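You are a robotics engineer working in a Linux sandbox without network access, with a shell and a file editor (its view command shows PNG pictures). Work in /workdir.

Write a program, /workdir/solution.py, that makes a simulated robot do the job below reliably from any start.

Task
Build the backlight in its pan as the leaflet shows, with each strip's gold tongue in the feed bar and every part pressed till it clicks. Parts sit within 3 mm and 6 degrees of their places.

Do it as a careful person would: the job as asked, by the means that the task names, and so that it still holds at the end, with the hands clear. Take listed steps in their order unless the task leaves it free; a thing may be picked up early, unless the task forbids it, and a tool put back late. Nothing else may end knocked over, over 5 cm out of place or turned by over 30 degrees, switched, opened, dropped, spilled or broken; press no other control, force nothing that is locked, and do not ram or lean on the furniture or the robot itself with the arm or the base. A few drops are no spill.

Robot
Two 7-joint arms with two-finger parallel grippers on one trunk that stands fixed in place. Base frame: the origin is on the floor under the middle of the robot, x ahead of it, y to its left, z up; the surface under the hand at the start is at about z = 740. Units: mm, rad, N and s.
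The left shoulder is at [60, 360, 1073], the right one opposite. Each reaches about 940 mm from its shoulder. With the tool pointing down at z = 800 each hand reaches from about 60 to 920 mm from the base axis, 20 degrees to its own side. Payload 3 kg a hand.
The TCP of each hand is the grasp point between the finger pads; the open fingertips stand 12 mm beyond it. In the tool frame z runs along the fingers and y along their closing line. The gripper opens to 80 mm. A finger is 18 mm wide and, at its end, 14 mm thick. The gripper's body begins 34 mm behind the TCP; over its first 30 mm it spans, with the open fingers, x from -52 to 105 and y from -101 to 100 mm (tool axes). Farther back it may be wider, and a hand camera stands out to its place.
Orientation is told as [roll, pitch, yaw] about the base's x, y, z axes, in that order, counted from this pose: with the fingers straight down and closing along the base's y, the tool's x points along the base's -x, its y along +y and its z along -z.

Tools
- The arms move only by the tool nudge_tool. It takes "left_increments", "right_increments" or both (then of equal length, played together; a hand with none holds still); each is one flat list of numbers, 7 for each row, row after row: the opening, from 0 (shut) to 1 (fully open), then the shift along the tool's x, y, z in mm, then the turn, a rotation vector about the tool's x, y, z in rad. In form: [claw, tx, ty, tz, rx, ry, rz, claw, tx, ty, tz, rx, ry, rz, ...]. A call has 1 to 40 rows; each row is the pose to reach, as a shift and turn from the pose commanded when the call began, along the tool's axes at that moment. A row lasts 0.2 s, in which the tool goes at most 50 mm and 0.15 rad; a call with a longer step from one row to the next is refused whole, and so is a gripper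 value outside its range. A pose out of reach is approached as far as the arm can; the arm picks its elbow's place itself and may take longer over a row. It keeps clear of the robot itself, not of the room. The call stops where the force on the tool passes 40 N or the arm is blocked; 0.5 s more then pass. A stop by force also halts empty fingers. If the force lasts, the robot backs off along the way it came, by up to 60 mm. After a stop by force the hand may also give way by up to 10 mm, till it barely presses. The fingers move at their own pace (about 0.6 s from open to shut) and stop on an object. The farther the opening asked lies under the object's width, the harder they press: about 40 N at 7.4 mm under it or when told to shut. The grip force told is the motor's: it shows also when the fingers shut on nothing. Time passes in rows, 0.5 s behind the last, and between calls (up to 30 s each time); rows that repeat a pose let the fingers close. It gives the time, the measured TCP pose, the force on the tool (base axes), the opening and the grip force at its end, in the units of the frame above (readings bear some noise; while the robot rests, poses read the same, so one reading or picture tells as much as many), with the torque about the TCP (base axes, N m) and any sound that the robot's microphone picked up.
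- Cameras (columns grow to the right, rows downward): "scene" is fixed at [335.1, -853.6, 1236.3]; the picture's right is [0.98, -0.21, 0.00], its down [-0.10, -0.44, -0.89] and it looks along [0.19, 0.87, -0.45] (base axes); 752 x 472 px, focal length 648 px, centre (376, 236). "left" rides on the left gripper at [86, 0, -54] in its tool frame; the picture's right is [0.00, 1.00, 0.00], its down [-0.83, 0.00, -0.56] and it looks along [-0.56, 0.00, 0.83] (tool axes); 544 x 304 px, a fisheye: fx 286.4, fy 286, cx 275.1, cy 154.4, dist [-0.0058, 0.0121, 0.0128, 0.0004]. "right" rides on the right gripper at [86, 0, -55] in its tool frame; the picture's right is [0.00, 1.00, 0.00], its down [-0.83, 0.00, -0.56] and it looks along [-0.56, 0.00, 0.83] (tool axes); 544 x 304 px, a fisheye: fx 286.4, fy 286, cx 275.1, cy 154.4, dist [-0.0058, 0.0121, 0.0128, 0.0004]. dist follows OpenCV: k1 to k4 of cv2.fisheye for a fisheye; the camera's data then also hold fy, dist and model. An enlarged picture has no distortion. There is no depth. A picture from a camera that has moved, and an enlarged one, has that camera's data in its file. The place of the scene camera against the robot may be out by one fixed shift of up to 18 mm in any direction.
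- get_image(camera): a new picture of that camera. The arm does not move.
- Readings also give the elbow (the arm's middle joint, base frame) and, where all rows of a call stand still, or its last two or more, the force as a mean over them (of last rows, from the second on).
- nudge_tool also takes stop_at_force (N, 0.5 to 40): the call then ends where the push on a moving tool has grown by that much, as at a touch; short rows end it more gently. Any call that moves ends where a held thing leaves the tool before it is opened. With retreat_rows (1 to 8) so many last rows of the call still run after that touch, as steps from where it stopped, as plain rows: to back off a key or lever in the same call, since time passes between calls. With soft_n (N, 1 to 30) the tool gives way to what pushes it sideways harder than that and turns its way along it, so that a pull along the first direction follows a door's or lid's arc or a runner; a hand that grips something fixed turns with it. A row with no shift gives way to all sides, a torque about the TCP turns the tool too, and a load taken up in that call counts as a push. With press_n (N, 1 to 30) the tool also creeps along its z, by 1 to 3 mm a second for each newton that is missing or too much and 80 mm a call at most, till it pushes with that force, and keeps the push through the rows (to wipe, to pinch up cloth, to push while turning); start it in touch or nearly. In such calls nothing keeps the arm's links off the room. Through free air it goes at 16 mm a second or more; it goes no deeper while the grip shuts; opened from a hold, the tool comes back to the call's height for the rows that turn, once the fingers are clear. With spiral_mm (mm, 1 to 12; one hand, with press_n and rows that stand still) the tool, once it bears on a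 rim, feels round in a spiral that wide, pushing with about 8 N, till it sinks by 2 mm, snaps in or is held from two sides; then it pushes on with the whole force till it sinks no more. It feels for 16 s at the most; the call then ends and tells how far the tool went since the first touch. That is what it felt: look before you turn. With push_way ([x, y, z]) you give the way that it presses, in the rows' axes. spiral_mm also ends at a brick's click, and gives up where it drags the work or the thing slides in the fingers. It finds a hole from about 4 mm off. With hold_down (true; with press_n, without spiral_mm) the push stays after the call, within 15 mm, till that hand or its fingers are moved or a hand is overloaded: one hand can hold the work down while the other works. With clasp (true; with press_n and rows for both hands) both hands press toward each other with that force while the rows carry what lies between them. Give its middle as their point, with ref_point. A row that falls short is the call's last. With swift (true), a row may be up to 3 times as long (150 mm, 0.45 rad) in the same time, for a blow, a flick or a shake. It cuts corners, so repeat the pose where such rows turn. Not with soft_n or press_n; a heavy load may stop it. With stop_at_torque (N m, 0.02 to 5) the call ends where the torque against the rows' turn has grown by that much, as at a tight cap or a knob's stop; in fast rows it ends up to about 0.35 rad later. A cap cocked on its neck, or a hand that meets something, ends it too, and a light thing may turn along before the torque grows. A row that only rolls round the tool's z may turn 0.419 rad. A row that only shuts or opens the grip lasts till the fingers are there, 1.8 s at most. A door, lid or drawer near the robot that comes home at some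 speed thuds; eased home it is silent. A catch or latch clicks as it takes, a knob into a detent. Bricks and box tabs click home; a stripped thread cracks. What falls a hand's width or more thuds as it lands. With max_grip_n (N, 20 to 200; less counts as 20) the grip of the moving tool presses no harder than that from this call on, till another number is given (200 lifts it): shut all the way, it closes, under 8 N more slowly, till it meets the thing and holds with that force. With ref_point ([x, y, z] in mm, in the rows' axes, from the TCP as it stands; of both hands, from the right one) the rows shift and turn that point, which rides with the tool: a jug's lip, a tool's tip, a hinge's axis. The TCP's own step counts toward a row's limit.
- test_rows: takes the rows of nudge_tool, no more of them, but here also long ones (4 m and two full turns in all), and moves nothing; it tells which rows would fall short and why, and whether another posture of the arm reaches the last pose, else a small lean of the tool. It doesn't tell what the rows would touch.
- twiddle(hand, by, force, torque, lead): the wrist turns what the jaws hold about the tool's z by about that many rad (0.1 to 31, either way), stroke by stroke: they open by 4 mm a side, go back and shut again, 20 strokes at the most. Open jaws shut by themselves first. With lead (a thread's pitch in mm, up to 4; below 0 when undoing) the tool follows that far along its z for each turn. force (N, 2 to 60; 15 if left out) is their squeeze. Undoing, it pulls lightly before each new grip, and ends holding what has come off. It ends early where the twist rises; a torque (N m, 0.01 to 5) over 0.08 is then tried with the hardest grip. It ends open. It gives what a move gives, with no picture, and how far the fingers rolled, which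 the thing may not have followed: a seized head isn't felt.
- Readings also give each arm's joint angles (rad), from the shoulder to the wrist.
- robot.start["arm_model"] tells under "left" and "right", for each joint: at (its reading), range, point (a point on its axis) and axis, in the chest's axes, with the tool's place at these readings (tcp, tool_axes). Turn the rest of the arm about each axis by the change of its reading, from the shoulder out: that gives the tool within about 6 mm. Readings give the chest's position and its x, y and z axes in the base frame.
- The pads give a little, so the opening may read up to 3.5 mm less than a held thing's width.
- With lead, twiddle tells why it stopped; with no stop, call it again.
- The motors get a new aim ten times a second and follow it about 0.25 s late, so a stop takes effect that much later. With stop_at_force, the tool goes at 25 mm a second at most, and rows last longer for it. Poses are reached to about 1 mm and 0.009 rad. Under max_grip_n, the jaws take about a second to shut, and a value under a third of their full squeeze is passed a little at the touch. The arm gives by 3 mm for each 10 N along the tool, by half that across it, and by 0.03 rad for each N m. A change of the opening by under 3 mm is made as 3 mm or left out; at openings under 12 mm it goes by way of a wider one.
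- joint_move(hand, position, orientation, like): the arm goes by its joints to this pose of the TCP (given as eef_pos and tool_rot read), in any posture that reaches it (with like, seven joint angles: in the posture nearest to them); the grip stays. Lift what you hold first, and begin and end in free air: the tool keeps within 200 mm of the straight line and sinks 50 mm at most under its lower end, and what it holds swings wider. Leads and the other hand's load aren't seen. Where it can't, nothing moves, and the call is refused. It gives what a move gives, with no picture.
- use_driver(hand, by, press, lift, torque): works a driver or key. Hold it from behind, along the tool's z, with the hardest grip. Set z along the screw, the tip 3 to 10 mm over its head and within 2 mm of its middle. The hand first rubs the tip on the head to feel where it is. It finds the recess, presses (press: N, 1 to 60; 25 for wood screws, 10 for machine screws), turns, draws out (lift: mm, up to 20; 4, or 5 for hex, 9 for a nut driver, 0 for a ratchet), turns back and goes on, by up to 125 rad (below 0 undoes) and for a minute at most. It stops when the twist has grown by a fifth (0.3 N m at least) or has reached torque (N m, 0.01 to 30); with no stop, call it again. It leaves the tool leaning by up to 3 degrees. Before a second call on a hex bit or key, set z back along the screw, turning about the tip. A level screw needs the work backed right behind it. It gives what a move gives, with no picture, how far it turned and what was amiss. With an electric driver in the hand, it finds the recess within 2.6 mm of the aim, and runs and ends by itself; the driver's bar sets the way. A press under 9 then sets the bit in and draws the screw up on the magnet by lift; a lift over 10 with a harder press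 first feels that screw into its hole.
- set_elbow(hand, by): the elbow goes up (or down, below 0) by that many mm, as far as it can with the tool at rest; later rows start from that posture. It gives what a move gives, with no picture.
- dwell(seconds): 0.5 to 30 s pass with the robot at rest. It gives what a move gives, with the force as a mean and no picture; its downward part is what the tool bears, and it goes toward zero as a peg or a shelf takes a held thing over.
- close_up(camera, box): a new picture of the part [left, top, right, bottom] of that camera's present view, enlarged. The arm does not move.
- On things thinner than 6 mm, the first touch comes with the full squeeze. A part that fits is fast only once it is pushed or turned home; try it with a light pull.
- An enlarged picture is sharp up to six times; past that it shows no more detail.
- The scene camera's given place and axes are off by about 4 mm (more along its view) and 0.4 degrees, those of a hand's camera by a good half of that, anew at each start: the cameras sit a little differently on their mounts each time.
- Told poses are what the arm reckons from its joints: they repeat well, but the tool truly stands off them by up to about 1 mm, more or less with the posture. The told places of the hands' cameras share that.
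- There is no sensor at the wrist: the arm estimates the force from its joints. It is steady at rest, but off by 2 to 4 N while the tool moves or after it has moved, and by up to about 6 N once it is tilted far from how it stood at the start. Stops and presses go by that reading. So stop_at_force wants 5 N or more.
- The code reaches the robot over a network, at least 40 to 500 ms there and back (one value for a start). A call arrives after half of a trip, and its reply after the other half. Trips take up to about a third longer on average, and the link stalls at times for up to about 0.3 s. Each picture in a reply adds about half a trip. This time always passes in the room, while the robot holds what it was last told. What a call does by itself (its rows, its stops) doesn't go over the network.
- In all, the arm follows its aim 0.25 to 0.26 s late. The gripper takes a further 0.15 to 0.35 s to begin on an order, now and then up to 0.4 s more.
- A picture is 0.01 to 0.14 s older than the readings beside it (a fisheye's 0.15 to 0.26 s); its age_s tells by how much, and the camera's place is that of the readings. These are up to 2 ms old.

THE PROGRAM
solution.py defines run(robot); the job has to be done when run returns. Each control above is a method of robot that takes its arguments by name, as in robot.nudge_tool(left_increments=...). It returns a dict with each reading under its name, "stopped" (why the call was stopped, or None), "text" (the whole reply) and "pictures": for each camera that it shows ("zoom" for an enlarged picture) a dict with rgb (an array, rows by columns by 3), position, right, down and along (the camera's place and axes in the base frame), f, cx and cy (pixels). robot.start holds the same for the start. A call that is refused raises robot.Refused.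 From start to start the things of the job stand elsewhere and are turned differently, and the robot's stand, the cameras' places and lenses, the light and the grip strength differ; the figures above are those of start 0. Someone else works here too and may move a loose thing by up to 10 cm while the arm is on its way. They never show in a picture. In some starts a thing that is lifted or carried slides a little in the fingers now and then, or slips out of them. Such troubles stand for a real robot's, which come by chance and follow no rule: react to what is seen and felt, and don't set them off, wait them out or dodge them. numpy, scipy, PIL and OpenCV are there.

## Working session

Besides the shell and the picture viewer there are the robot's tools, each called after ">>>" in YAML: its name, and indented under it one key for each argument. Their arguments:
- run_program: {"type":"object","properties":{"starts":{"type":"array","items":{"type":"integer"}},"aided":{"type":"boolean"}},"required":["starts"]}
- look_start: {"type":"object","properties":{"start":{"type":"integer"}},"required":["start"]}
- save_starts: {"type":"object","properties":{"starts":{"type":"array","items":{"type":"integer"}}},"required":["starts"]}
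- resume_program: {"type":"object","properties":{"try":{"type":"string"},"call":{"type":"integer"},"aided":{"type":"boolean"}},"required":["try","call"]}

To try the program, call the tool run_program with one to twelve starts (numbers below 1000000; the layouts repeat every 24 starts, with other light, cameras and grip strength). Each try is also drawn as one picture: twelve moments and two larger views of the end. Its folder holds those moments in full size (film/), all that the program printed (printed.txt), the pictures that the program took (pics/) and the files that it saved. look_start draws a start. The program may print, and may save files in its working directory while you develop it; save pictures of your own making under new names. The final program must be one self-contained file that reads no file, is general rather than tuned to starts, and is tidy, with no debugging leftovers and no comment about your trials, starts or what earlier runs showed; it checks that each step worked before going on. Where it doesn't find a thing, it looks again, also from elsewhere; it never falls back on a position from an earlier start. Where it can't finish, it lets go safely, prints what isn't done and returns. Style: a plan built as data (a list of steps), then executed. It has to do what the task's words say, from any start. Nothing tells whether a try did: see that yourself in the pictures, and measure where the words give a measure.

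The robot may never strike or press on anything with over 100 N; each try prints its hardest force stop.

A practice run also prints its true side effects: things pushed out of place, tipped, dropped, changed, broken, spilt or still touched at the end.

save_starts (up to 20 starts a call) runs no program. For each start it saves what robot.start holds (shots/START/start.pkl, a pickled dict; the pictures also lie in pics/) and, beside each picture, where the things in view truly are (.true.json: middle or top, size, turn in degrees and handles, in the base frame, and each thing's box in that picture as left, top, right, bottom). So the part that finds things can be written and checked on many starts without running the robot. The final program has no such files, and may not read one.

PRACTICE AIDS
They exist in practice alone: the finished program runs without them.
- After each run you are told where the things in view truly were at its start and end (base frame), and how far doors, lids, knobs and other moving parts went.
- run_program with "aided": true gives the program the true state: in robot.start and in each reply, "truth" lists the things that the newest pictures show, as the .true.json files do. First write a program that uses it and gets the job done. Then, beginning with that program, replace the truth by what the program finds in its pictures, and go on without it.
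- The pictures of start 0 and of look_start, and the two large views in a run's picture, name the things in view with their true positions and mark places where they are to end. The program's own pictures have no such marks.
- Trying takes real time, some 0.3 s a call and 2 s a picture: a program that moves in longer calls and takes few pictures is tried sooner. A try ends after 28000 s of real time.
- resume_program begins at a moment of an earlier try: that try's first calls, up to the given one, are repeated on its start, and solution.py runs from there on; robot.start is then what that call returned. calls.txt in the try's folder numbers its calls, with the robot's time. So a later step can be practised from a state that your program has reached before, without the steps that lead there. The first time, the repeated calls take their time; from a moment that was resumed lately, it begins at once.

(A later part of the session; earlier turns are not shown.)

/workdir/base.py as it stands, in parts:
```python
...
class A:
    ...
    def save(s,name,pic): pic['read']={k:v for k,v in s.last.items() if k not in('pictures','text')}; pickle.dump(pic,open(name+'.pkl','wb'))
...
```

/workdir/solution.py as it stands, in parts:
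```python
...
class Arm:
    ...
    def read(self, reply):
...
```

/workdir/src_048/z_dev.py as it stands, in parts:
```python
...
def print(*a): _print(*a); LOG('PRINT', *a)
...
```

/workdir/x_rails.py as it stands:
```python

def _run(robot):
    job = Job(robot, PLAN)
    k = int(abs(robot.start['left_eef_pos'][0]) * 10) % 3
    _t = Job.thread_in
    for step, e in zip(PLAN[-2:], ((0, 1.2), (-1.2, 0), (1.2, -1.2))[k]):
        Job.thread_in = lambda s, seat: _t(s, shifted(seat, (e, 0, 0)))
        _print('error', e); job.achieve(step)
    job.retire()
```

>>> run_program:
  starts: [312,313,314,315,316,317,318,319,320,321,322,323]

```text
start 312: the program ran to its end; ended at 850 s after 429 calls; force stops 0; side effects: none; picture: runs/048_start312/film.png
truly, at the start (base frame, mm): green feed bar middle [469.0, 40.0, 769.0], turned 0.0 degrees; short light strip middle [639.0, 104.0, 768.0], turned 0.0 degrees; short light strip middle [639.0, 150.0, 768.0], turned -180.0 degrees; short light strip middle [639.0, 196.0, 768.0], turned 0.0 degrees; short light strip middle [639.0, -284.0, 768.0], turned -180.0 degrees; white support pin middle [450.0, -289.0, 760.0], turned -145.0 degrees; white support pin middle [503.0, 43.0, 763.0], turned 81.0 degrees; white support pin middle [443.0, -80.0, 763.0], turned 1.0 degrees; white support pin middle [512.0, -132.0, 763.0], turned 133.0 degrees; white support pin middle [472.0, -364.0, 763.0], turned -75.0 degrees; black end rail middle [637.0, -332.0, 758.0], turned -90.0 degrees; black end rail middle [637.0, -378.0, 758.0], turned -90.0 degrees; green polish jar middle [472.0, 262.0, 769.0], turned -90.0 degrees; red screen brush middle [468.0, 322.0, 785.0], turned -90.0 degrees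; blue screen spray middle [472.0, -440.0, 795.0], turned -90.0 degrees; purple screen cloth middle [613.0, -500.0, 759.0], its own corners [[545.0, -409.0, 759.0], [618.0, -491.0, 741.0], [666.0, -545.0, 741.0], [642.0, -397.0, 740.0]], 24% lying open
truly, at the end (base frame, mm): green feed bar middle [635.0, 37.0, 765.0], turned -90.0 degrees; short light strip middle [563.0, -91.0, 768.0], turned -90.0 degrees; short light strip middle [611.0, -91.0, 768.0], turned -90.0 degrees; short light strip middle [659.0, -91.0, 768.0], turned -90.0 degrees; short light strip middle [707.0, -91.0, 768.0], turned -90.0 degrees; white support pin middle [587.0, -174.0, 768.0], turned 64.0 degrees; white support pin middle [683.0, -14.0, 768.0], turned 81.0 degrees; white support pin middle [635.0, -94.0, 768.0], turned 4.0 degrees; white support pin middle [683.0, -174.0, 768.0], turned 131.0 degrees; white support pin middle [587.0, -14.0, 768.0], turned 14.0 degrees; black end rail middle [635.0, 62.0, 776.0], turned -90.0 degrees; black end rail middle [635.0, -241.0, 776.0], turned -90.0 degrees; blue screen spray middle [472.0, -440.0, 795.0], turned -90.0 degrees; yellow swab tube middle [468.0, -498.0, 780.0], turned -90.0 degrees; red screen brush middle [468.0, 322.0, 785.0], turned -90.0 degrees; grey replacement remote middle [537.0, 555.0, 749.0], turned 2.0 degrees
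Every part has clicked home.

start 313: the program ran to its end; ended at 847 s after 436 calls; force stops 0; side effects: none; picture: runs/048_start313/film.png
truly, at the start (base frame, mm): green feed bar middle [419.0, -10.0, 769.0], turned 0.0 degrees; short light strip middle [589.0, 54.0, 768.0], turned 0.0 degrees; short light strip middle [589.0, 100.0, 768.0], turned 180.0 degrees; short light strip middle [589.0, 146.0, 768.0], turned 0.0 degrees; short light strip middle [589.0, -334.0, 768.0], turned 180.0 degrees; white support pin middle [440.0, -133.0, 763.0], turned 5.0 degrees; white support pin middle [447.0, -371.0, 763.0], turned -178.0 degrees; white support pin middle [454.0, -232.0, 763.0], turned -103.0 degrees; white support pin middle [385.0, -51.0, 763.0], turned 92.0 degrees; white support pin middle [453.0, -191.0, 763.0], turned -60.0 degrees; black end rail middle [587.0, -382.0, 758.0], turned -90.0 degrees; black end rail middle [587.0, -428.0, 758.0], turned -90.0 degrees; green polish jar middle [422.0, 212.0, 769.0], turned -90.0 degrees; red screen brush middle [418.0, 272.0, 785.0], turned -90.0 degrees; blue screen spray middle [422.0, -490.0, 795.0], turned -90.0 degrees; backlight pan middle [585.0, -140.0, 765.0], turned -90.0 degrees
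truly, at the end (base frame, mm): green feed bar middle [585.0, -14.0, 765.0], turned -90.0 degrees; short light strip middle [512.0, -142.0, 768.0], turned -90.0 degrees; short light strip middle [656.0, -142.0, 768.0], turned -90.0 degrees; short light strip middle [560.0, -142.0, 768.0], turned -90.0 degrees; short light strip middle [608.0, -142.0, 768.0], turned -90.0 degrees; white support pin middle [633.0, -65.0, 768.0], turned 7.0 degrees; white support pin middle [536.0, -225.0, 768.0], turned 82.0 degrees; white support pin middle [632.0, -225.0, 768.0], turned -102.0 degrees; white support pin middle [537.0, -65.0, 768.0], turned 95.0 degrees; white support pin middle [584.0, -145.0, 768.0], turned -60.0 degrees; black end rail middle [585.0, 12.0, 776.0], turned -90.0 degrees; black end rail middle [584.0, -291.0, 776.0], turned -90.0 degrees; blue screen spray middle [422.0, -490.0, 795.0], turned -90.0 degrees; yellow swab tube middle [418.0, -548.0, 780.0], turned -90.0 degrees; grey replacement remote middle [487.0, 505.0, 749.0], turned 2.0 degrees; red screen brush middle [418.0, 272.0, 785.0], turned -90.0 degrees
support pin at (-48, -85) of the pan: no support pin is to be seen
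Every part has clicked home.

start 314: the program ran to its end; ended at 947 s after 491 calls; force stops 0; side effects: none; picture: runs/048_start314/film.png
truly, at the start (base frame, mm): green feed bar middle [319.0, 40.0, 769.0], turned 0.0 degrees; short light strip middle [489.0, 104.0, 768.0], turned 0.0 degrees; short light strip middle [489.0, 150.0, 768.0], turned 180.0 degrees; short light strip middle [489.0, 196.0, 768.0], turned 0.0 degrees; short light strip middle [489.0, -284.0, 768.0], turned 180.0 degrees; white support pin middle [288.0, -9.0, 763.0], turned -94.0 degrees; white support pin middle [359.0, -244.0, 763.0], turned -108.0 degrees; white support pin middle [375.0, -360.0, 763.0], turned 87.0 degrees; white support pin middle [350.0, -144.0, 763.0], turned 156.0 degrees; white support pin middle [266.0, -224.0, 746.0], turned 88.0 degrees; black end rail middle [487.0, -332.0, 758.0], turned -90.0 degrees; black end rail middle [565.0, -369.0, 758.0], turned 94.0 degrees; orange dust blower middle [632.0, -455.0, 792.0], turned -90.0 degrees; purple screen cloth middle [463.0, -500.0, 759.0], its own corners [[395.0, -409.0, 759.0], [468.0, -492.0, 741.0], [516.0, -546.0, 741.0], [491.0, -397.0, 740.0]], 24% lying open; blue screen spray middle [322.0, -440.0, 795.0], turned -90.0 degrees; screen care caddy middle [502.0, 335.0, 755.0], turned -90.0 degrees
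truly, at the end (base frame, mm): green feed bar middle [484.0, 37.0, 765.0], turned -90.0 degrees; short light strip middle [412.0, -91.0, 768.0], turned -90.0 degrees; short light strip middle [508.0, -91.0, 768.0], turned -90.0 degrees; short light strip middle [556.0, -91.0, 768.0], turned -90.0 degrees; short light strip middle [460.0, -91.0, 768.0], turned -90.0 degrees; white support pin middle [484.0, -94.0, 768.0], turned -79.0 degrees; white support pin middle [532.0, -174.0, 768.0], turned -107.0 degrees; white support pin middle [436.0, -174.0, 768.0], turned -40.0 degrees; white support pin middle [532.0, -14.0, 768.0], turned 156.0 degrees; white support pin middle [436.0, -14.0, 768.0], turned -63.0 degrees; black end rail middle [484.0, 62.0, 776.0], turned -90.0 degrees; black end rail middle [484.0, -241.0, 776.0], turned 90.0 degrees; blue screen spray middle [322.0, -440.0, 795.0], turned -90.0 degrees; yellow swab tube middle [318.0, -498.0, 780.0], turned -90.0 degrees; red screen brush middle [318.0, 322.0, 785.0], turned -90.0 degrees; grey replacement remote middle [387.0, 555.0, 749.0], turned 2.0 degrees
support pin at (-48, -85) of the pan: no support pin is to be seen
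Every part has clicked home.

start 315: the program ran to its end; ended at 764 s after 386 calls; force stops 0; side effects: none; picture: runs/048_start315/film.png
truly, at the start (base frame, mm): green feed bar middle [319.0, 140.0, 769.0], turned 0.0 degrees; short light strip middle [489.0, 204.0, 768.0], turned 0.0 degrees; short light strip middle [489.0, 250.0, 768.0], turned 180.0 degrees; short light strip middle [489.0, 296.0, 768.0], turned 0.0 degrees; short light strip middle [489.0, -184.0, 768.0], turned 180.0 degrees; white support pin middle [358.0, 142.0, 763.0], turned -28.0 degrees; white support pin middle [334.0, 8.0, 763.0], turned -63.0 degrees; white support pin middle [345.0, -33.0, 763.0], turned 90.0 degrees; white support pin middle [292.0, -53.0, 763.0], turned 176.0 degrees; white support pin middle [364.0, -95.0, 763.0], turned -89.0 degrees; black end rail middle [487.0, -232.0, 758.0], turned -90.0 degrees; black end rail middle [487.0, -278.0, 758.0], turned -90.0 degrees; backlight leaflet middle [732.0, 10.0, 885.0], turned -90.0 degrees; green job board middle [557.0, 10.0, 752.0], turned -90.0 degrees; screen care caddy middle [502.0, 435.0, 755.0], turned -90.0 degrees; green polish jar middle [322.0, 362.0, 769.0], turned -90.0 degrees
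truly, at the end (base frame, mm): green feed bar middle [485.0, 136.0, 765.0], turned 90.0 degrees; short light strip middle [413.0, 8.0, 768.0], turned -90.0 degrees; short light strip middle [509.0, 8.0, 768.0], turned -90.0 degrees; short light strip middle [557.0, 8.0, 768.0], turned -90.0 degrees; short light strip middle [461.0, 8.0, 768.0], turned -90.0 degrees; white support pin middle [533.0, 85.0, 768.0], turned -27.0 degrees; white support pin middle [485.0, 5.0, 768.0], turned -78.0 degrees; white support pin middle [532.0, -75.0, 768.0], turned 92.0 degrees; white support pin middle [437.0, 85.0, 768.0], turned 174.0 degrees; white support pin middle [436.0, -75.0, 768.0], turned -89.0 degrees; black end rail middle [485.0, 162.0, 776.0], turned -90.0 degrees; black end rail middle [484.0, -141.0, 776.0], turned -90.0 degrees; red screen brush middle [318.0, 422.0, 785.0], turned -90.0 degrees; yellow swab tube middle [318.0, -398.0, 780.0], turned -90.0 degrees; blue screen spray middle [322.0, -340.0, 795.0], turned -90.0 degrees; green polish jar middle [322.0, 362.0, 769.0], turned -90.0 degrees
Every part has clicked home.

start 316: the program ran to its end; ended at 769 s after 372 calls; force stops 0; side effects: none; picture: runs/048_start316/film.png
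truly, at the start (base frame, mm): green feed bar middle [469.0, 140.0, 769.0], turned 0.0 degrees; short light strip middle [639.0, 204.0, 768.0], turned 0.0 degrees; short light strip middle [639.0, 250.0, 768.0], turned -180.0 degrees; short light strip middle [639.0, 296.0, 768.0], turned 0.0 degrees; short light strip middle [639.0, -184.0, 768.0], turned -180.0 degrees; white support pin middle [512.0, 163.0, 763.0], turned 22.0 degrees; white support pin middle [511.0, -58.0, 763.0], turned 63.0 degrees; white support pin middle [519.0, -258.0, 763.0], turned -65.0 degrees; white support pin middle [515.0, -96.0, 763.0], turned 37.0 degrees; white support pin middle [472.0, -133.0, 763.0], turned 84.0 degrees; black end rail middle [637.0, -232.0, 758.0], turned -90.0 degrees; black end rail middle [637.0, -278.0, 758.0], turned -90.0 degrees; green polish jar middle [472.0, 362.0, 769.0], turned -90.0 degrees; red screen brush middle [468.0, 422.0, 785.0], turned -90.0 degrees; orange dust blower middle [782.0, -355.0, 792.0], turned -90.0 degrees; blue screen spray middle [472.0, -340.0, 795.0], turned -90.0 degrees
truly, at the end (base frame, mm): green feed bar middle [635.0, 137.0, 765.0], turned 90.0 degrees; short light strip middle [563.0, 9.0, 768.0], turned -90.0 degrees; short light strip middle [659.0, 9.0, 768.0], turned -90.0 degrees; short light strip middle [707.0, 9.0, 768.0], turned -90.0 degrees; short light strip middle [611.0, 9.0, 768.0], turned -90.0 degrees; white support pin middle [683.0, 86.0, 768.0], turned 22.0 degrees; white support pin middle [635.0, 6.0, 768.0], turned 64.0 degrees; white support pin middle [587.0, 86.0, 768.0], turned -80.0 degrees; white support pin middle [683.0, -74.0, 768.0], turned 36.0 degrees; white support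 pin middle [587.0, -74.0, 768.0], turned -23.0 degrees; black end rail middle [635.0, 162.0, 776.0], turned -90.0 degrees; black end rail middle [635.0, -141.0, 776.0], turned -90.0 degrees; red screen brush middle [468.0, 422.0, 785.0], turned -90.0 degrees; yellow swab tube middle [468.0, -398.0, 780.0], turned -90.0 degrees; blue screen spray middle [472.0, -340.0, 795.0], turned -90.0 degrees; green polish jar middle [472.0, 362.0, 769.0], turned -90.0 degrees
Every part has clicked home.

start 317: the program ran to its end; ended at 771 s after 366 calls; force stops 0; side effects: none; picture: runs/048_start317/film.png
truly, at the start (base frame, mm): green feed bar middle [469.0, 40.0, 769.0], turned 0.0 degrees; short light strip middle [639.0, 104.0, 768.0], turned 0.0 degrees; short light strip middle [639.0, 150.0, 768.0], turned 180.0 degrees; short light strip middle [639.0, 196.0, 768.0], turned 0.0 degrees; short light strip middle [639.0, -284.0, 768.0], turned 180.0 degrees; white support pin middle [540.0, -333.0, 763.0], turned 87.0 degrees; white support pin middle [568.0, -337.0, 763.0], turned 1.0 degrees; white support pin middle [508.0, -95.0, 763.0], turned -58.0 degrees; white support pin middle [491.0, -126.0, 763.0], turned -18.0 degrees; white support pin middle [437.0, -199.0, 763.0], turned -142.0 degrees; black end rail middle [684.0, -333.0, 758.0], turned 81.0 degrees; black end rail middle [637.0, -378.0, 758.0], turned -90.0 degrees; blue screen spray middle [472.0, -440.0, 795.0], turned -90.0 degrees; yellow swab tube middle [468.0, -498.0, 780.0], turned -90.0 degrees; green polish jar middle [472.0, 262.0, 769.0], turned -90.0 degrees; red screen brush middle [468.0, 322.0, 785.0], turned -90.0 degrees
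truly, at the end (base frame, mm): green feed bar middle [634.0, 36.0, 765.0], turned -90.0 degrees; short light strip middle [563.0, -92.0, 768.0], turned -90.0 degrees; short light strip middle [611.0, -92.0, 768.0], turned -90.0 degrees; short light strip middle [659.0, -92.0, 768.0], turned -90.0 degrees; short light strip middle [707.0, -92.0, 768.0], turned -90.0 degrees; white support pin middle [586.0, -15.0, 768.0], turned 85.0 degrees; white support pin middle [587.0, -175.0, 768.0], turned 2.0 degrees; white support pin middle [682.0, -15.0, 768.0], turned -73.0 degrees; white support pin middle [683.0, -175.0, 768.0], turned -18.0 degrees; white support pin middle [635.0, -95.0, 768.0], turned -141.0 degrees; black end rail middle [634.0, 62.0, 776.0], turned 90.0 degrees; black end rail middle [635.0, -241.0, 776.0], turned 90.0 degrees; blue screen spray middle [472.0, -440.0, 795.0], turned -90.0 degrees; yellow swab tube middle [468.0, -498.0, 780.0], turned -90.0 degrees; red screen brush middle [468.0, 322.0, 785.0], turned -90.0 degrees; grey replacement remote middle [537.0, 555.0, 749.0], turned 2.0 degrees
Every part has clicked home.

start 318: the program ran to its end; ended at 695 s after 370 calls; force stops 0; side effects: none; picture: runs/048_start318/film.png
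truly, at the start (base frame, mm): green feed bar middle [419.0, 90.0, 769.0], turned 0.0 degrees; short light strip middle [589.0, 154.0, 768.0], turned 0.0 degrees; short light strip middle [589.0, 200.0, 768.0], turned -180.0 degrees; short light strip middle [589.0, 246.0, 768.0], turned 0.0 degrees; short light strip middle [589.0, -234.0, 768.0], turned -180.0 degrees; white support pin middle [466.0, -97.0, 763.0], turned 85.0 degrees; white support pin middle [387.0, 132.0, 763.0], turned -124.0 degrees; white support pin middle [386.0, -286.0, 763.0], turned 124.0 degrees; white support pin middle [406.0, -243.0, 763.0], turned 156.0 degrees; white support pin middle [391.0, 2.0, 763.0], turned -180.0 degrees; black end rail middle [587.0, -282.0, 758.0], turned -90.0 degrees; black end rail middle [500.0, -323.0, 758.0], turned -89.0 degrees; red screen brush middle [418.0, 372.0, 785.0], turned -90.0 degrees; green polish jar middle [422.0, 312.0, 769.0], turned -90.0 degrees; backlight pan middle [585.0, -40.0, 765.0], turned -90.0 degrees; screen care caddy middle [602.0, 385.0, 755.0], turned -90.0 degrees
truly, at the end (base frame, mm): green feed bar middle [584.0, 87.0, 765.0], turned -90.0 degrees; short light strip middle [513.0, -41.0, 768.0], turned -90.0 degrees; short light strip middle [561.0, -41.0, 768.0], turned -90.0 degrees; short light strip middle [657.0, -41.0, 768.0], turned -90.0 degrees; short light strip middle [609.0, -41.0, 768.0], turned -90.0 degrees; white support pin middle [536.0, 36.0, 768.0], turned 80.0 degrees; white support pin middle [585.0, -44.0, 768.0], turned -135.0 degrees; white support pin middle [633.0, -124.0, 768.0], turned 155.0 degrees; white support pin middle [537.0, -124.0, 768.0], turned 50.0 degrees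; white support pin middle [632.0, 36.0, 768.0], turned 166.0 degrees; black end rail middle [584.0, 112.0, 776.0], turned -90.0 degrees; black end rail middle [585.0, -191.0, 776.0], turned -90.0 degrees; yellow swab tube middle [418.0, -448.0, 780.0], turned -90.0 degrees; blue screen spray middle [422.0, -390.0, 795.0], turned -90.0 degrees; red screen brush middle [418.0, 372.0, 785.0], turned -90.0 degrees; green polish jar middle [422.0, 312.0, 769.0], turned -90.0 degrees
Every part has clicked home.

start 319: the program ran to its end; ended at 777 s after 374 calls; force stops 0; side effects: none; picture: runs/048_start319/film.png
truly, at the start (base frame, mm): green feed bar middle [469.0, 140.0, 769.0], turned 0.0 degrees; short light strip middle [639.0, 204.0, 768.0], turned 0.0 degrees; short light strip middle [639.0, 250.0, 768.0], turned 180.0 degrees; short light strip middle [639.0, 296.0, 768.0], turned 0.0 degrees; short light strip middle [639.0, -184.0, 768.0], turned 180.0 degrees; white support pin middle [449.0, -66.0, 763.0], turned 67.0 degrees; white support pin middle [475.0, 26.0, 763.0], turned 157.0 degrees; white support pin middle [497.0, -73.0, 763.0], turned 103.0 degrees; white support pin middle [514.0, 50.0, 763.0], turned -106.0 degrees; white support pin middle [505.0, -103.0, 763.0], turned -24.0 degrees; black end rail middle [637.0, -232.0, 758.0], turned -90.0 degrees; black end rail middle [637.0, -278.0, 758.0], turned -90.0 degrees; blue screen spray middle [472.0, -340.0, 795.0], turned -90.0 degrees; green polish jar middle [472.0, 362.0, 769.0], turned -90.0 degrees; purple screen cloth middle [613.0, -400.0, 759.0], its own corners [[545.0, -309.0, 759.0], [618.0, -392.0, 741.0], [666.0, -446.0, 741.0],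 [641.0, -297.0, 740.0]], 24% lying open; red screen brush middle [468.0, 422.0, 785.0], turned -90.0 degrees
truly, at the end (base frame, mm): green feed bar middle [635.0, 136.0, 765.0], turned 90.0 degrees; short light strip middle [659.0, 8.0, 768.0], turned -90.0 degrees; short light strip middle [611.0, 8.0, 768.0], turned -90.0 degrees; short light strip middle [707.0, 8.0, 768.0], turned -90.0 degrees; short light strip middle [563.0, 9.0, 768.0], turned -90.0 degrees; white support pin middle [587.0, -74.0, 768.0], turned 65.0 degrees; white support pin middle [683.0, -75.0, 768.0], turned 158.0 degrees; white support pin middle [635.0, 5.0, 768.0], turned 131.0 degrees; white support pin middle [683.0, 85.0, 768.0], turned -106.0 degrees; white support pin middle [587.0, 86.0, 768.0], turned -24.0 degrees; black end rail middle [635.0, 162.0, 776.0], turned -90.0 degrees; black end rail middle [635.0, -141.0, 776.0], turned -90.0 degrees; red screen brush middle [468.0, 422.0, 785.0], turned -90.0 degrees; yellow swab tube middle [468.0, -398.0, 780.0], turned -90.0 degrees; blue screen spray middle [472.0, -340.0, 795.0], turned -90.0 degrees; green polish jar middle [472.0, 362.0, 769.0], turned -90.0 degrees
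Every part has clicked home.

start 320: the program ran to its end; ended at 1455 s after 809 calls; force stops 0; side effects: none; picture: runs/048_start320/film.png
truly, at the start (base frame, mm): green feed bar middle [319.0, 90.0, 769.0], turned 0.0 degrees; short light strip middle [489.0, 154.0, 768.0], turned 0.0 degrees; short light strip middle [489.0, 200.0, 768.0], turned -180.0 degrees; short light strip middle [489.0, 246.0, 768.0], turned 0.0 degrees; short light strip middle [489.0, -234.0, 768.0], turned -180.0 degrees; white support pin middle [341.0, -54.0, 763.0], turned -9.0 degrees; white support pin middle [326.0, -196.0, 763.0], turned 31.0 degrees; white support pin middle [363.0, -129.0, 763.0], turned -18.0 degrees; white support pin middle [285.0, -178.0, 763.0], turned 58.0 degrees; white support pin middle [362.0, -158.0, 763.0], turned -87.0 degrees; black end rail middle [487.0, -282.0, 758.0], turned -90.0 degrees; black end rail middle [487.0, -328.0, 758.0], turned -90.0 degrees; orange dust blower middle [632.0, -405.0, 792.0], turned -90.0 degrees; backlight pan middle [485.0, -40.0, 765.0], turned -90.0 degrees; purple screen cloth middle [463.0, -450.0, 759.0], its own corners [[395.0, -359.0, 759.0], [468.0, -441.0, 741.0], [516.0, -495.0, 741.0], [492.0, -347.0, 740.0]], 24% lying open; blue screen spray middle [322.0, -390.0, 795.0], turned -90.0 degrees
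truly, at the end (base frame, mm): green feed bar middle [483.0, 84.0, 765.0], turned -90.0 degrees; short light strip middle [413.0, -45.0, 768.0], turned -90.0 degrees; short light strip middle [461.0, -44.0, 768.0], turned -90.0 degrees; short light strip middle [557.0, -44.0, 768.0], turned -89.0 degrees; short light strip middle [509.0, -44.0, 768.0], turned -90.0 degrees; white support pin middle [532.0, 33.0, 768.0], turned -8.0 degrees; white support pin middle [436.0, 32.0, 768.0], turned -44.0 degrees; white support pin middle [485.0, -47.0, 768.0], turned -32.0 degrees; white support pin middle [132.0, -195.0, 52.0], turned 100.0 degrees; white support pin middle [533.0, -127.0, 768.0], turned -116.0 degrees; black end rail middle [487.0, -284.0, 758.0], turned -90.0 degrees; black end rail middle [488.0, -330.0, 758.0], turned -90.0 degrees; yellow swab tube middle [318.0, -448.0, 780.0], turned -90.0 degrees; blue screen spray middle [322.0, -390.0, 795.0], turned -90.0 degrees; red screen brush middle [318.0, 372.0, 785.0], turned -90.0 degrees; purple screen cloth middle [463.0, -450.0, 759.0], its own corners [[395.0, -360.0, 759.0], [468.0, -441.0, 741.0], [516.0, -495.0, 741.0], [492.0, -349.0, 740.0]], 24% lying open
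light strip at (-24, -2) of the pan: the left arm was stopped in row 11 (left hand): the held thing left the tool; the commanded pose is now the measured one
support pin at (-48, -85) of the pan: no support pin is to be seen
support pin at (-48, -85) of the pan: no support pin is to be seen
support pin at (-48, -85) of the pan: no support pin is to be seen
support pin at (-48, -85) of the pan: no support pin is to be seen
support pin at (-48, -85) of the pan: no support pin is to be seen
support pin at (-48, -85) of the pan: no support pin is to be seen
support pin at (-48, -85) of the pan: no support pin is to be seen
support pin at (-48, -85) of the pan: no support pin is to be seen
Not done: support pin at (-48, -85) of the pan; end rail at (0, 152) of the pan; end rail at (0, -152) of the pan

start 321: the program ran to its end; ended at 677 s after 370 calls; force stops 0; side effects: none; picture: runs/048_start321/film.png
truly, at the start (base frame, mm): green feed bar middle [519.0, 190.0, 769.0], turned 0.0 degrees; short light strip middle [689.0, 254.0, 768.0], turned 0.0 degrees; short light strip middle [689.0, 300.0, 768.0], turned -180.0 degrees; short light strip middle [689.0, 346.0, 768.0], turned 0.0 degrees; short light strip middle [689.0, -134.0, 768.0], turned -180.0 degrees; white support pin middle [554.0, -37.0, 763.0], turned 97.0 degrees; white support pin middle [546.0, -83.0, 763.0], turned -39.0 degrees; white support pin middle [488.0, 25.0, 763.0], turned -128.0 degrees; white support pin middle [536.0, -188.0, 763.0], turned 77.0 degrees; white support pin middle [565.0, -221.0, 763.0], turned -11.0 degrees; black end rail middle [685.0, -172.0, 758.0], turned 84.0 degrees; black end rail middle [696.0, -228.0, 758.0], turned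 -94.0 degrees; blue screen spray middle [522.0, -290.0, 795.0], turned -90.0 degrees; green polish jar middle [522.0, 412.0, 769.0], turned -90.0 degrees; yellow swab tube middle [518.0, -348.0, 780.0], turned -90.0 degrees; red screen brush middle [518.0, 472.0, 785.0], turned -90.0 degrees
truly, at the end (base frame, mm): green feed bar middle [684.0, 187.0, 765.0], turned 90.0 degrees; short light strip middle [661.0, 59.0, 768.0], turned -90.0 degrees; short light strip middle [709.0, 59.0, 768.0], turned -90.0 degrees; short light strip middle [757.0, 59.0, 768.0], turned -90.0 degrees; short light strip middle [613.0, 58.0, 768.0], turned -90.0 degrees; white support pin middle [732.0, 136.0, 768.0], turned 97.0 degrees; white support pin middle [733.0, -24.0, 768.0], turned -41.0 degrees; white support pin middle [685.0, 56.0, 768.0], turned -130.0 degrees; white support pin middle [636.0, 136.0, 768.0], turned 122.0 degrees; white support pin middle [637.0, -24.0, 768.0], turned -26.0 degrees; black end rail middle [684.0, 212.0, 776.0], turned 90.0 degrees; black end rail middle [685.0, -91.0, 776.0], turned -90.0 degrees; red screen brush middle [518.0, 472.0, 785.0], turned -90.0 degrees; green polish jar middle [522.0, 412.0, 769.0], turned -90.0 degrees; yellow swab tube middle [518.0, -348.0, 780.0], turned -90.0 degrees; blue screen spray middle [522.0, -290.0, 795.0], turned -90.0 degrees
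Every part has clicked home.

start 322: the program ran to its end; ended at 847 s after 422 calls; force stops 1, the hardest at 40 N; side effects: none; picture: runs/048_start322/film.png
truly, at the start (base frame, mm): green feed bar middle [369.0, 40.0, 769.0], turned 0.0 degrees; short light strip middle [539.0, 104.0, 768.0], turned 0.0 degrees; short light strip middle [539.0, 150.0, 768.0], turned -180.0 degrees; short light strip middle [539.0, 196.0, 768.0], turned 0.0 degrees; short light strip middle [539.0, -284.0, 768.0], turned -180.0 degrees; white support pin middle [404.0, -93.0, 763.0], turned -139.0 degrees; white support pin middle [397.0, -192.0, 763.0], turned -164.0 degrees; white support pin middle [343.0, -230.0, 763.0], turned 123.0 degrees; white support pin middle [340.0, -94.0, 763.0], turned 116.0 degrees; white support pin middle [390.0, -118.0, 758.0], turned 113.0 degrees; black end rail middle [537.0, -332.0, 758.0], turned -90.0 degrees; black end rail middle [537.0, -378.0, 758.0], turned -90.0 degrees; orange dust blower middle [682.0, -455.0, 792.0], turned -90.0 degrees; backlight leaflet middle [782.0, -90.0, 885.0], turned -90.0 degrees; backlight pan middle [535.0, -90.0, 765.0], turned -90.0 degrees; screen care caddy middle [552.0, 335.0, 755.0], turned -90.0 degrees
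truly, at the end (base frame, mm): green feed bar middle [534.0, 37.0, 765.0], turned -90.0 degrees; short light strip middle [511.0, -91.0, 768.0], turned -90.0 degrees; short light strip middle [607.0, -91.0, 768.0], turned -90.0 degrees; short light strip middle [559.0, -91.0, 768.0], turned -90.0 degrees; short light strip middle [463.0, -91.0, 768.0], turned -90.0 degrees; white support pin middle [486.0, -14.0, 768.0], turned -154.0 degrees; white support pin middle [583.0, -174.0, 768.0], turned -164.0 degrees; white support pin middle [535.0, -94.0, 768.0], turned 121.0 degrees; white support pin middle [582.0, -14.0, 768.0], turned 117.0 degrees; white support pin middle [487.0, -174.0, 768.0], turned 1.0 degrees; black end rail middle [534.0, 62.0, 776.0], turned -90.0 degrees; black end rail middle [535.0, -241.0, 776.0], turned -90.0 degrees; blue screen spray middle [372.0, -440.0, 795.0], turned -90.0 degrees; yellow swab tube middle [368.0, -498.0, 780.0], turned -90.0 degrees; red screen brush middle [368.0, 322.0, 785.0], turned -90.0 degrees; grey replacement remote middle [437.0, 555.0, 749.0], turned 2.0 degrees
Every part has clicked home.

start 323: the program ran to its end; ended at 793 s after 373 calls; force stops 0; side effects: none; picture: runs/048_start323/film.png
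truly, at the start (base frame, mm): green feed bar middle [519.0, 40.0, 769.0], turned 0.0 degrees; short light strip middle [689.0, 104.0, 768.0], turned 0.0 degrees; short light strip middle [689.0, 150.0, 768.0], turned 180.0 degrees; short light strip middle [689.0, 196.0, 768.0], turned 0.0 degrees; short light strip middle [689.0, -284.0, 768.0], turned 180.0 degrees; white support pin middle [497.0, -153.0, 763.0], turned -31.0 degrees; white support pin middle [550.0, -35.0, 763.0], turned -6.0 degrees; white support pin middle [491.0, -303.0, 763.0], turned -159.0 degrees; white support pin middle [558.0, -108.0, 763.0], turned 171.0 degrees; white support pin middle [516.0, -374.0, 763.0], turned -138.0 degrees; black end rail middle [687.0, -332.0, 758.0], turned -90.0 degrees; black end rail middle [687.0, -378.0, 758.0], turned -90.0 degrees; green polish jar middle [522.0, 262.0, 769.0], turned -90.0 degrees; red screen brush middle [518.0, 322.0, 785.0], turned -90.0 degrees; blue screen spray middle [522.0, -440.0, 795.0], turned -90.0 degrees; yellow swab tube middle [518.0, -498.0, 780.0], turned -90.0 degrees
truly, at the end (base frame, mm): green feed bar middle [685.0, 36.0, 765.0], turned 90.0 degrees; short light strip middle [613.0, -92.0, 768.0], turned -90.0 degrees; short light strip middle [661.0, -92.0, 768.0], turned -90.0 degrees; short light strip middle [709.0, -92.0, 768.0], turned -90.0 degrees; short light strip middle [757.0, -92.0, 768.0], turned -90.0 degrees; white support pin middle [733.0, -175.0, 768.0], turned -30.0 degrees; white support pin middle [685.0, -95.0, 768.0], turned -7.0 degrees; white support pin middle [637.0, -15.0, 768.0], turned -156.0 degrees; white support pin middle [733.0, -15.0, 768.0], turned 172.0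 degrees; white support pin middle [637.0, -175.0, 768.0], turned 163.0 degrees; black end rail middle [685.0, 62.0, 776.0], turned -90.0 degrees; black end rail middle [685.0, -241.0, 776.0], turned -90.0 degrees; yellow swab tube middle [518.0, -498.0, 780.0], turned -90.0 degrees; blue screen spray middle [522.0, -440.0, 795.0], turned -90.0 degrees; red screen brush middle [518.0, 322.0, 785.0], turned -90.0 degrees; grey replacement remote middle [587.0, 555.0, 749.0], turned 2.0 degrees
Every part has clicked home.
```

```bash
cd /workdir; cat shp.py; ls runs/048_start320/pics | head -3; ls runs/048_start320/pics/*.png | wc -l; grep -n close_up runs/048_start320/calls.txt | awk '{printf "%d:%s ", NR, $1}' | sed 's/:[0-9]*:/:c/g' | cut -c1-620; ls runs/048_start320/film | tr '\n' ' '
```

```text
import glob,cv2,numpy as np,sys
run=sys.argv[1]; W=int(sys.argv[2]); F=sorted(glob.glob(f'/workdir/runs/{run.replace("_","_start")}/pics/*.png'))
ims=[]
for i in map(int,sys.argv[3:]):
    im=cv2.resize(cv2.imread(F[i])[::-1,::-1],(W,W*11//13)); cv2.putText(im,f'{i}:'+F[i].split('/')[-1][:3],(5,25),0,.7,(0,255,255),2); ims.append(im)
while len(ims)%3: ims.append(0*im)
cv2.imwrite('/workdir/pics/a.png',np.vstack([np.hstack(ims[k:k+3]) for k in range(0,len(ims),3)]))
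000_left.json
000_left.png
000_right.json
259
1:c4 2:c6 3:c8 4:c10 5:c12 6:c15 7:c17 8:c19 9:c21 10:c23 11:c25 12:c27 13:c29 14:c31 15:c34 16:c36 17:c38 18:c40 19:c42 20:c45 21:c58 22:c69 23:c89 24:c103 25:c117 26:c127 27:c143 28:c154 29:c156 30:c158 31:c160 32:c162 33:c166 34:c168 35:c170 36:c172 37:c174 38:c177 39:c209 40:c223 41:c241 42:c251 43:c263 44:c265 45:c267 46:c269 47:c272 48:c274 49:c276 50:c278 51:c281 52:c283 53:c286 54:c300 55:c314 56:c328 57:c340 58:c350 59:c364 60:c375 61:c386 62:c388 63:c390 64:c392 65:c394 66:c397 67:c399 68:c401 69:c403 70:c405 71:c407 72:c409 73:c411 74:c413 75:c415 76:c417 77:c421 78:c423 79:c425 80:c427 81:c429 82:c431
00_0s.png 01_46s.png 02_111s.png 03_158s.png 04_227s.png 05_335s.png 06_516s.png 07_711s.png 08_880s.png 09_1032s.png 10_1272s.png 11_1455s.png 
```

```bash
cd /workdir; cmp solution.py final_048.py; python shp.py 048_320 560 17 35 36 37 40 41; sed -n '176,212p' runs/048_start320/calls.txt | awk '{printf "%s:%s:%s ",$1,$2,substr($4,1,4)}'
```

```text
176:338.7:nudg 177:338.7:clos 178:339.9:nudg 179:341.1:nudg 180:342.2:nudg 181:343.4:nudg 182:345.7:nudg 183:346.9:nudg 184:348.1:nudg 185:349.2:nudg 186:350.4:nudg 187:352.1:nudg 188:354.1:nudg 189:355.8:nudg 190:360.8:nudg 191:365.8:nudg 192:367.1:nudg 193:370.1:nudg 194:371.8:nudg 195:373.6:nudg 196:374.7:nudg 197:379.1:nudg 198:384.8:join 199:389.1:nudg 200:390.7:nudg 201:391.8:nudg 202:393.0:nudg 203:394.9:nudg 204:396.7:nudg 205:398.0:nudg 206:402.9:nudg 207:403.0:test 208:407.3:nudg 209:407.4:clos 210:408.6:nudg 211:409.8:nudg 212:410.9:nudg 
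```

View /workdir/pics/a.png

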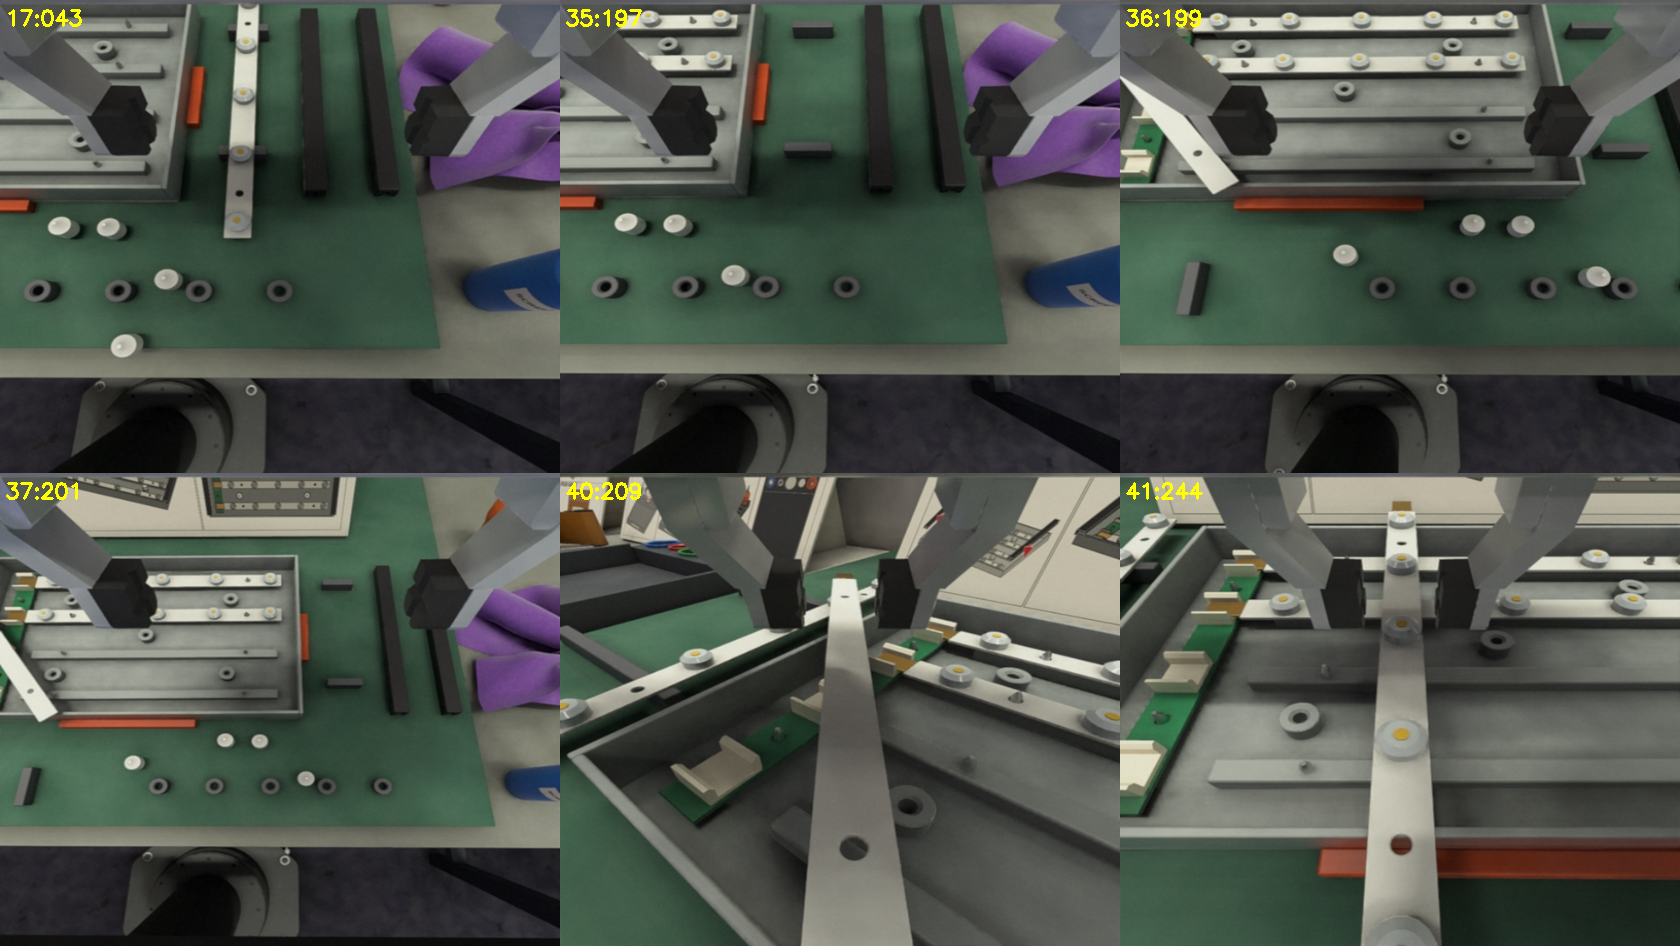

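```bash
cd /workdir && sed -n '142,154p' runs/048_start320/calls.txt | awk '{printf "%s:%s:%s ",$1,$2,substr($4,1,4)}'; echo; cat > st9.py <<'E'
import glob,re,collections
C=collections.Counter(); n=0
for f in sorted(glob.glob('runs/*/log.txt')):
    run=f.split('/')[1]
    src=open(f.replace('log.txt','solution.py')).read()
    if 'def _run' in src: continue
    n+=1; L=open(f).read().split('\n')
    for i,l in enumerate(L):
        if 'EVENT' in l and 'left the tool' in l:
            prev=[x for x in L[:i] if 'gripped' in x or ' hold ' in x][-1]
            kind=[x for x in L[:i] if x.endswith('of the pan')]
            pan=[x for x in L[i:] if '  pan ' in x][:1]
            c=lambda s:int(re.search(r'c(\d+)\]',s).group(1)) if re.search(r'c(\d+)\]',s) else 0
            print(run.replace('start',''),kind[-1].split()[3] if kind else '?',prev.split()[2],'+%d'%(c(l)-c(prev)),re.search(r'row \d+',l).group(0) if 'row' in l else '',' '.join(pan[0].split('pan')[1].replace('[',' ').split()[:2]) if pan else '',end=' | ')
print(n)
E
python st9.py
```

```text
142:266.8:nudg 143:266.8:clos 144:268.0:nudg 145:269.2:nudg 146:270.4:nudg 147:272.5:nudg 148:274.4:nudg 149:276.2:nudg 150:278.0:nudg 151:280.6:nudg 152:286.2:nudg 153:286.9:nudg 154:287.0:clos 
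014_9 strip gripped +2 row 7 0.31 0.8 | 014_9 strip gripped +2 row 8  | 018_99 strip gripped +2 row 7 0.44 -0.29 | 020_135 strip gripped +2 row 11 0.11 -0.86 | 020_142 strip gripped +2 row 8 -0.37 -1.01 | 028_146 bar gripped +2 row 16 0.1 0.15 | 028_150 pin gripped +2 row 9 -1.36 0.05 | 028_157 pin gripped +2 row 3 -0.01 0.04 | 028_165 strip gripped +2 row 9 -0.86 -0.58 | 031_242 pin gripped +2 row 13 0.32 -0. | 031_242 pin gripped +2 row 8 -0.03 -0.01 | 034_252 pin gripped +2 row 3 0.76 0.74 | 034_257 rail gripped +2 row 16 0.31 -0.54 | 041_294 pin gripped +2 row 13 0.05 -0.06 | 047_305 rail gripped +2 row 6 0.52 -0.36 | 145
```

```bash
cd /workdir && cat > solution.py <<'E'
from PIL import Image
def run(robot):
    print({k: robot.start.get(k) for k in ('left_eef_pos','left_tool_rot','left_gripper_width','left_ft_force','stopped','heard')})
    Image.fromarray(robot.get_image(camera='left')['pictures']['left']['rgb']).save('l.png')
    Image.fromarray(robot.close_up(camera='scene',box=[180,120,480,310])['pictures']['zoom']['rgb']).save('s.png')
E
```

```text
(no output)
```

>>> resume_program:
  try: "048_start320"
  call: 150

```text
start 320: the program ran to its end; ended at 278 s after 2 calls; force stops 0; side effects: bl strip1 is still touched; picture: runs/049_start320/film.png
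truly, at the start (base frame, mm): green feed bar middle [319.0, 90.0, 769.0], turned 0.0 degrees; short light strip middle [489.0, 154.0, 768.0], turned 0.0 degrees; short light strip middle [489.0, 200.0, 768.0], turned -180.0 degrees; short light strip middle [489.0, 246.0, 768.0], turned 0.0 degrees; short light strip middle [489.0, -234.0, 768.0], turned -180.0 degrees; white support pin middle [341.0, -54.0, 763.0], turned -9.0 degrees; white support pin middle [326.0, -196.0, 763.0], turned 31.0 degrees; white support pin middle [363.0, -129.0, 763.0], turned -18.0 degrees; white support pin middle [285.0, -178.0, 763.0], turned 58.0 degrees; white support pin middle [362.0, -158.0, 763.0], turned -87.0 degrees; black end rail middle [487.0, -282.0, 758.0], turned -90.0 degrees; black end rail middle [487.0, -328.0, 758.0], turned -90.0 degrees; orange dust blower middle [632.0, -405.0, 792.0], turned -90.0 degrees; backlight pan middle [485.0, -40.0, 765.0], turned -90.0 degrees; purple screen cloth middle [463.0, -450.0, 759.0], its own corners [[395.0, -359.0, 759.0], [468.0, -441.0, 741.0], [516.0, -495.0, 741.0], [492.0, -347.0, 740.0]], 24% lying open; blue screen spray middle [322.0, -390.0, 795.0], turned -90.0 degrees
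truly, at the end (base frame, mm): green feed bar middle [486.0, 87.0, 765.0], turned -90.0 degrees; short light strip middle [489.0, 154.0, 768.0], turned 0.0 degrees; short light strip middle [489.0, 200.0, 793.0], turned 180.0 degrees; short light strip middle [557.0, -41.0, 768.0], turned -90.0 degrees; short light strip middle [509.0, -41.0, 768.0], turned -90.0 degrees; white support pin middle [341.0, -54.0, 763.0], turned -9.0 degrees; white support pin middle [326.0, -196.0, 763.0], turned 31.0 degrees; white support pin middle [363.0, -129.0, 763.0], turned -18.0 degrees; white support pin middle [285.0, -178.0, 763.0], turned 58.0 degrees; white support pin middle [362.0, -158.0, 763.0], turned -87.0 degrees; black end rail middle [487.0, -282.0, 758.0], turned -90.0 degrees; black end rail middle [487.0, -328.0, 758.0], turned -90.0 degrees; screen care caddy middle [502.0, 385.0, 755.0], turned -90.0 degrees; green polish jar middle [322.0, 312.0, 769.0], turned -90.0 degrees; backlight pan middle [485.0, -39.0, 765.0], turned -90.0 degrees; green job board middle [557.0, -40.0, 752.0], turned -90.0 degrees
{'left_eef_pos': [515.7, 200.6, 794.3], 'left_tool_rot': [-0.007, 0.002, -3.142], 'left_gripper_width': 14.7, 'left_ft_force': [-0.1, 1.6, 1.1], 'stopped': None, 'heard': None}
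```

>>> resume_program:
  try: "048_start320"
  call: 151

```text
start 320: the program ran to its end; ended at 281 s after 2 calls; force stops 0; side effects: none; picture: runs/050_start320/film.png
truly, at the start (base frame, mm): green feed bar middle [319.0, 90.0, 769.0], turned 0.0 degrees; short light strip middle [489.0, 154.0, 768.0], turned 0.0 degrees; short light strip middle [489.0, 200.0, 768.0], turned -180.0 degrees; short light strip middle [489.0, 246.0, 768.0], turned 0.0 degrees; short light strip middle [489.0, -234.0, 768.0], turned -180.0 degrees; white support pin middle [341.0, -54.0, 763.0], turned -9.0 degrees; white support pin middle [326.0, -196.0, 763.0], turned 31.0 degrees; white support pin middle [363.0, -129.0, 763.0], turned -18.0 degrees; white support pin middle [285.0, -178.0, 763.0], turned 58.0 degrees; white support pin middle [362.0, -158.0, 763.0], turned -87.0 degrees; black end rail middle [487.0, -282.0, 758.0], turned -90.0 degrees; black end rail middle [487.0, -328.0, 758.0], turned -90.0 degrees; orange dust blower middle [632.0, -405.0, 792.0], turned -90.0 degrees; backlight pan middle [485.0, -40.0, 765.0], turned -90.0 degrees; purple screen cloth middle [463.0, -450.0, 759.0], its own corners [[395.0, -359.0, 759.0], [468.0, -441.0, 741.0], [516.0, -495.0, 741.0], [492.0, -347.0, 740.0]], 24% lying open; blue screen spray middle [322.0, -390.0, 795.0], turned -90.0 degrees
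truly, at the end (base frame, mm): green feed bar middle [483.0, 84.0, 765.0], turned -90.0 degrees; short light strip middle [488.0, 152.0, 768.0], turned 3.0 degrees; short light strip middle [486.0, 93.0, 778.0], turned -141.0 degrees; short light strip middle [556.0, -44.0, 768.0], turned -89.0 degrees; short light strip middle [508.0, -44.0, 768.0], turned -89.0 degrees; white support pin middle [341.0, -56.0, 763.0], turned -9.0 degrees; white support pin middle [326.0, -198.0, 763.0], turned 31.0 degrees; white support pin middle [363.0, -131.0, 763.0], turned -18.0 degrees; white support pin middle [362.0, -160.0, 763.0], turned -87.0 degrees; black end rail middle [487.0, -284.0, 758.0], turned -90.0 degrees; black end rail middle [488.0, -330.0, 758.0], turned -90.0 degrees; backlight pan middle [484.0, -42.0, 765.0], turned -89.0 degrees; green job board middle [557.0, -42.0, 752.0], turned -90.0 degrees; backlight leaflet middle [731.0, -41.0, 885.0], turned -90.0 degrees; yellow swab tube middle [318.0, -448.0, 780.0], turned -90.0 degrees; blue screen spray middle [322.0, -390.0, 795.0], turned -90.0 degrees
{'left_eef_pos': [481.7, 63.1, 805.6], 'left_tool_rot': [-0.002, 0.004, -2.127], 'left_gripper_width': 0.0, 'left_ft_force': [0.9, 1.8, 0.6], 'stopped': 'stopped in row 11 (left hand): the held thing left the tool; the commanded pose is now the measured one', 'heard': None}
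```

```bash
cd /workdir && cp final_048.py solution.py; ls -dt runs/* | head -3
```

```text
runs/050_start320
runs/049_start320
runs/048_start320
```

```bash
cd /workdir && cat > mkslow.py <<'E'
import sys,os
stride=float(sys.argv[1]); z=float(sys.argv[2])
open('solution.py','w').write(f'''
import numpy as np
def run(robot):
    s=robot.start; p=np.array(s['left_eef_pos'])
    goal=np.array([461,-15,{z}]); n=int(230/{stride})+1
    rows=[0,0,0,-({z}-p[2]),0,0,0]
    for k in range(1,n+1):
        d=(goal-p)*k/n
        rows+=[0,d[0],-d[1],-({z}-p[2]),0,0,-np.pi/2*k/n]
    r=robot.nudge_tool(left_increments=[float(x) for x in rows[:280]])
    print({{k:r.get(k) for k in ('t','left_eef_pos','left_tool_rot','left_gripper_width','stopped','heard')}})
''')
E
python mkslow.py 7 806
```

```text
(no output)
```

>>> resume_program:
  try: "048_start320"
  call: 150

```text
start 320: the program ran to its end; ended at 282 s after 1 calls; force stops 0; side effects: none; picture: runs/051_start320/film.png
truly, at the start (base frame, mm): green feed bar middle [319.0, 90.0, 769.0], turned 0.0 degrees; short light strip middle [489.0, 154.0, 768.0], turned 0.0 degrees; short light strip middle [489.0, 200.0, 768.0], turned -180.0 degrees; short light strip middle [489.0, 246.0, 768.0], turned 0.0 degrees; short light strip middle [489.0, -234.0, 768.0], turned -180.0 degrees; white support pin middle [341.0, -54.0, 763.0], turned -9.0 degrees; white support pin middle [326.0, -196.0, 763.0], turned 31.0 degrees; white support pin middle [363.0, -129.0, 763.0], turned -18.0 degrees; white support pin middle [285.0, -178.0, 763.0], turned 58.0 degrees; white support pin middle [362.0, -158.0, 763.0], turned -87.0 degrees; black end rail middle [487.0, -282.0, 758.0],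 turned -90.0 degrees; black end rail middle [487.0, -328.0, 758.0], turned -90.0 degrees; orange dust blower middle [632.0, -405.0, 792.0], turned -90.0 degrees; backlight pan middle [485.0, -40.0, 765.0], turned -90.0 degrees; purple screen cloth middle [463.0, -450.0, 759.0], its own corners [[395.0, -359.0, 759.0], [468.0, -441.0, 741.0], [516.0, -495.0, 741.0], [492.0, -347.0, 740.0]], 24% lying open; blue screen spray middle [322.0, -390.0, 795.0], turned -90.0 degrees
truly, at the end (base frame, mm): green feed bar middle [484.0, 86.0, 765.0], turned -90.0 degrees; short light strip middle [488.0, 155.0, 767.0], turned 22.0 degrees; short light strip middle [478.0, 138.0, 773.0], turned -168.0 degrees; short light strip middle [557.0, -42.0, 768.0], turned -90.0 degrees; short light strip middle [509.0, -42.0, 768.0], turned -90.0 degrees; white support pin middle [341.0, -54.0, 763.0], turned -9.0 degrees; white support pin middle [326.0, -196.0, 763.0], turned 31.0 degrees; white support pin middle [363.0, -129.0, 763.0], turned -18.0 degrees; white support pin middle [285.0, -178.0, 763.0], turned 58.0 degrees; white support pin middle [362.0, -158.0, 763.0], turned -87.0 degrees; black end rail middle [487.0, -282.0, 758.0], turned -90.0 degrees; black end rail middle [487.0, -328.0, 758.0], turned -90.0 degrees; backlight pan middle [485.0, -40.0, 765.0], turned -90.0 degrees; green job board middle [557.0, -40.0, 752.0], turned -90.0 degrees; backlight leaflet middle [732.0, -40.0, 885.0], turned -90.0 degrees; yellow swab tube middle [318.0, -448.0, 780.0], turned -90.0 degrees
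{'t': 282.0, 'left_eef_pos': [489.4, 93.8, 804.9], 'left_tool_rot': [-0.003, 0.002, -2.37], 'left_gripper_width': 0.0, 'stopped': 'stopped in row 18 (left hand): the held thing left the tool; the commanded pose is now the measured one', 'heard': None}
```

```bash
cd /workdir && cp final_048.py solution.py
```

```text
(no output)
```

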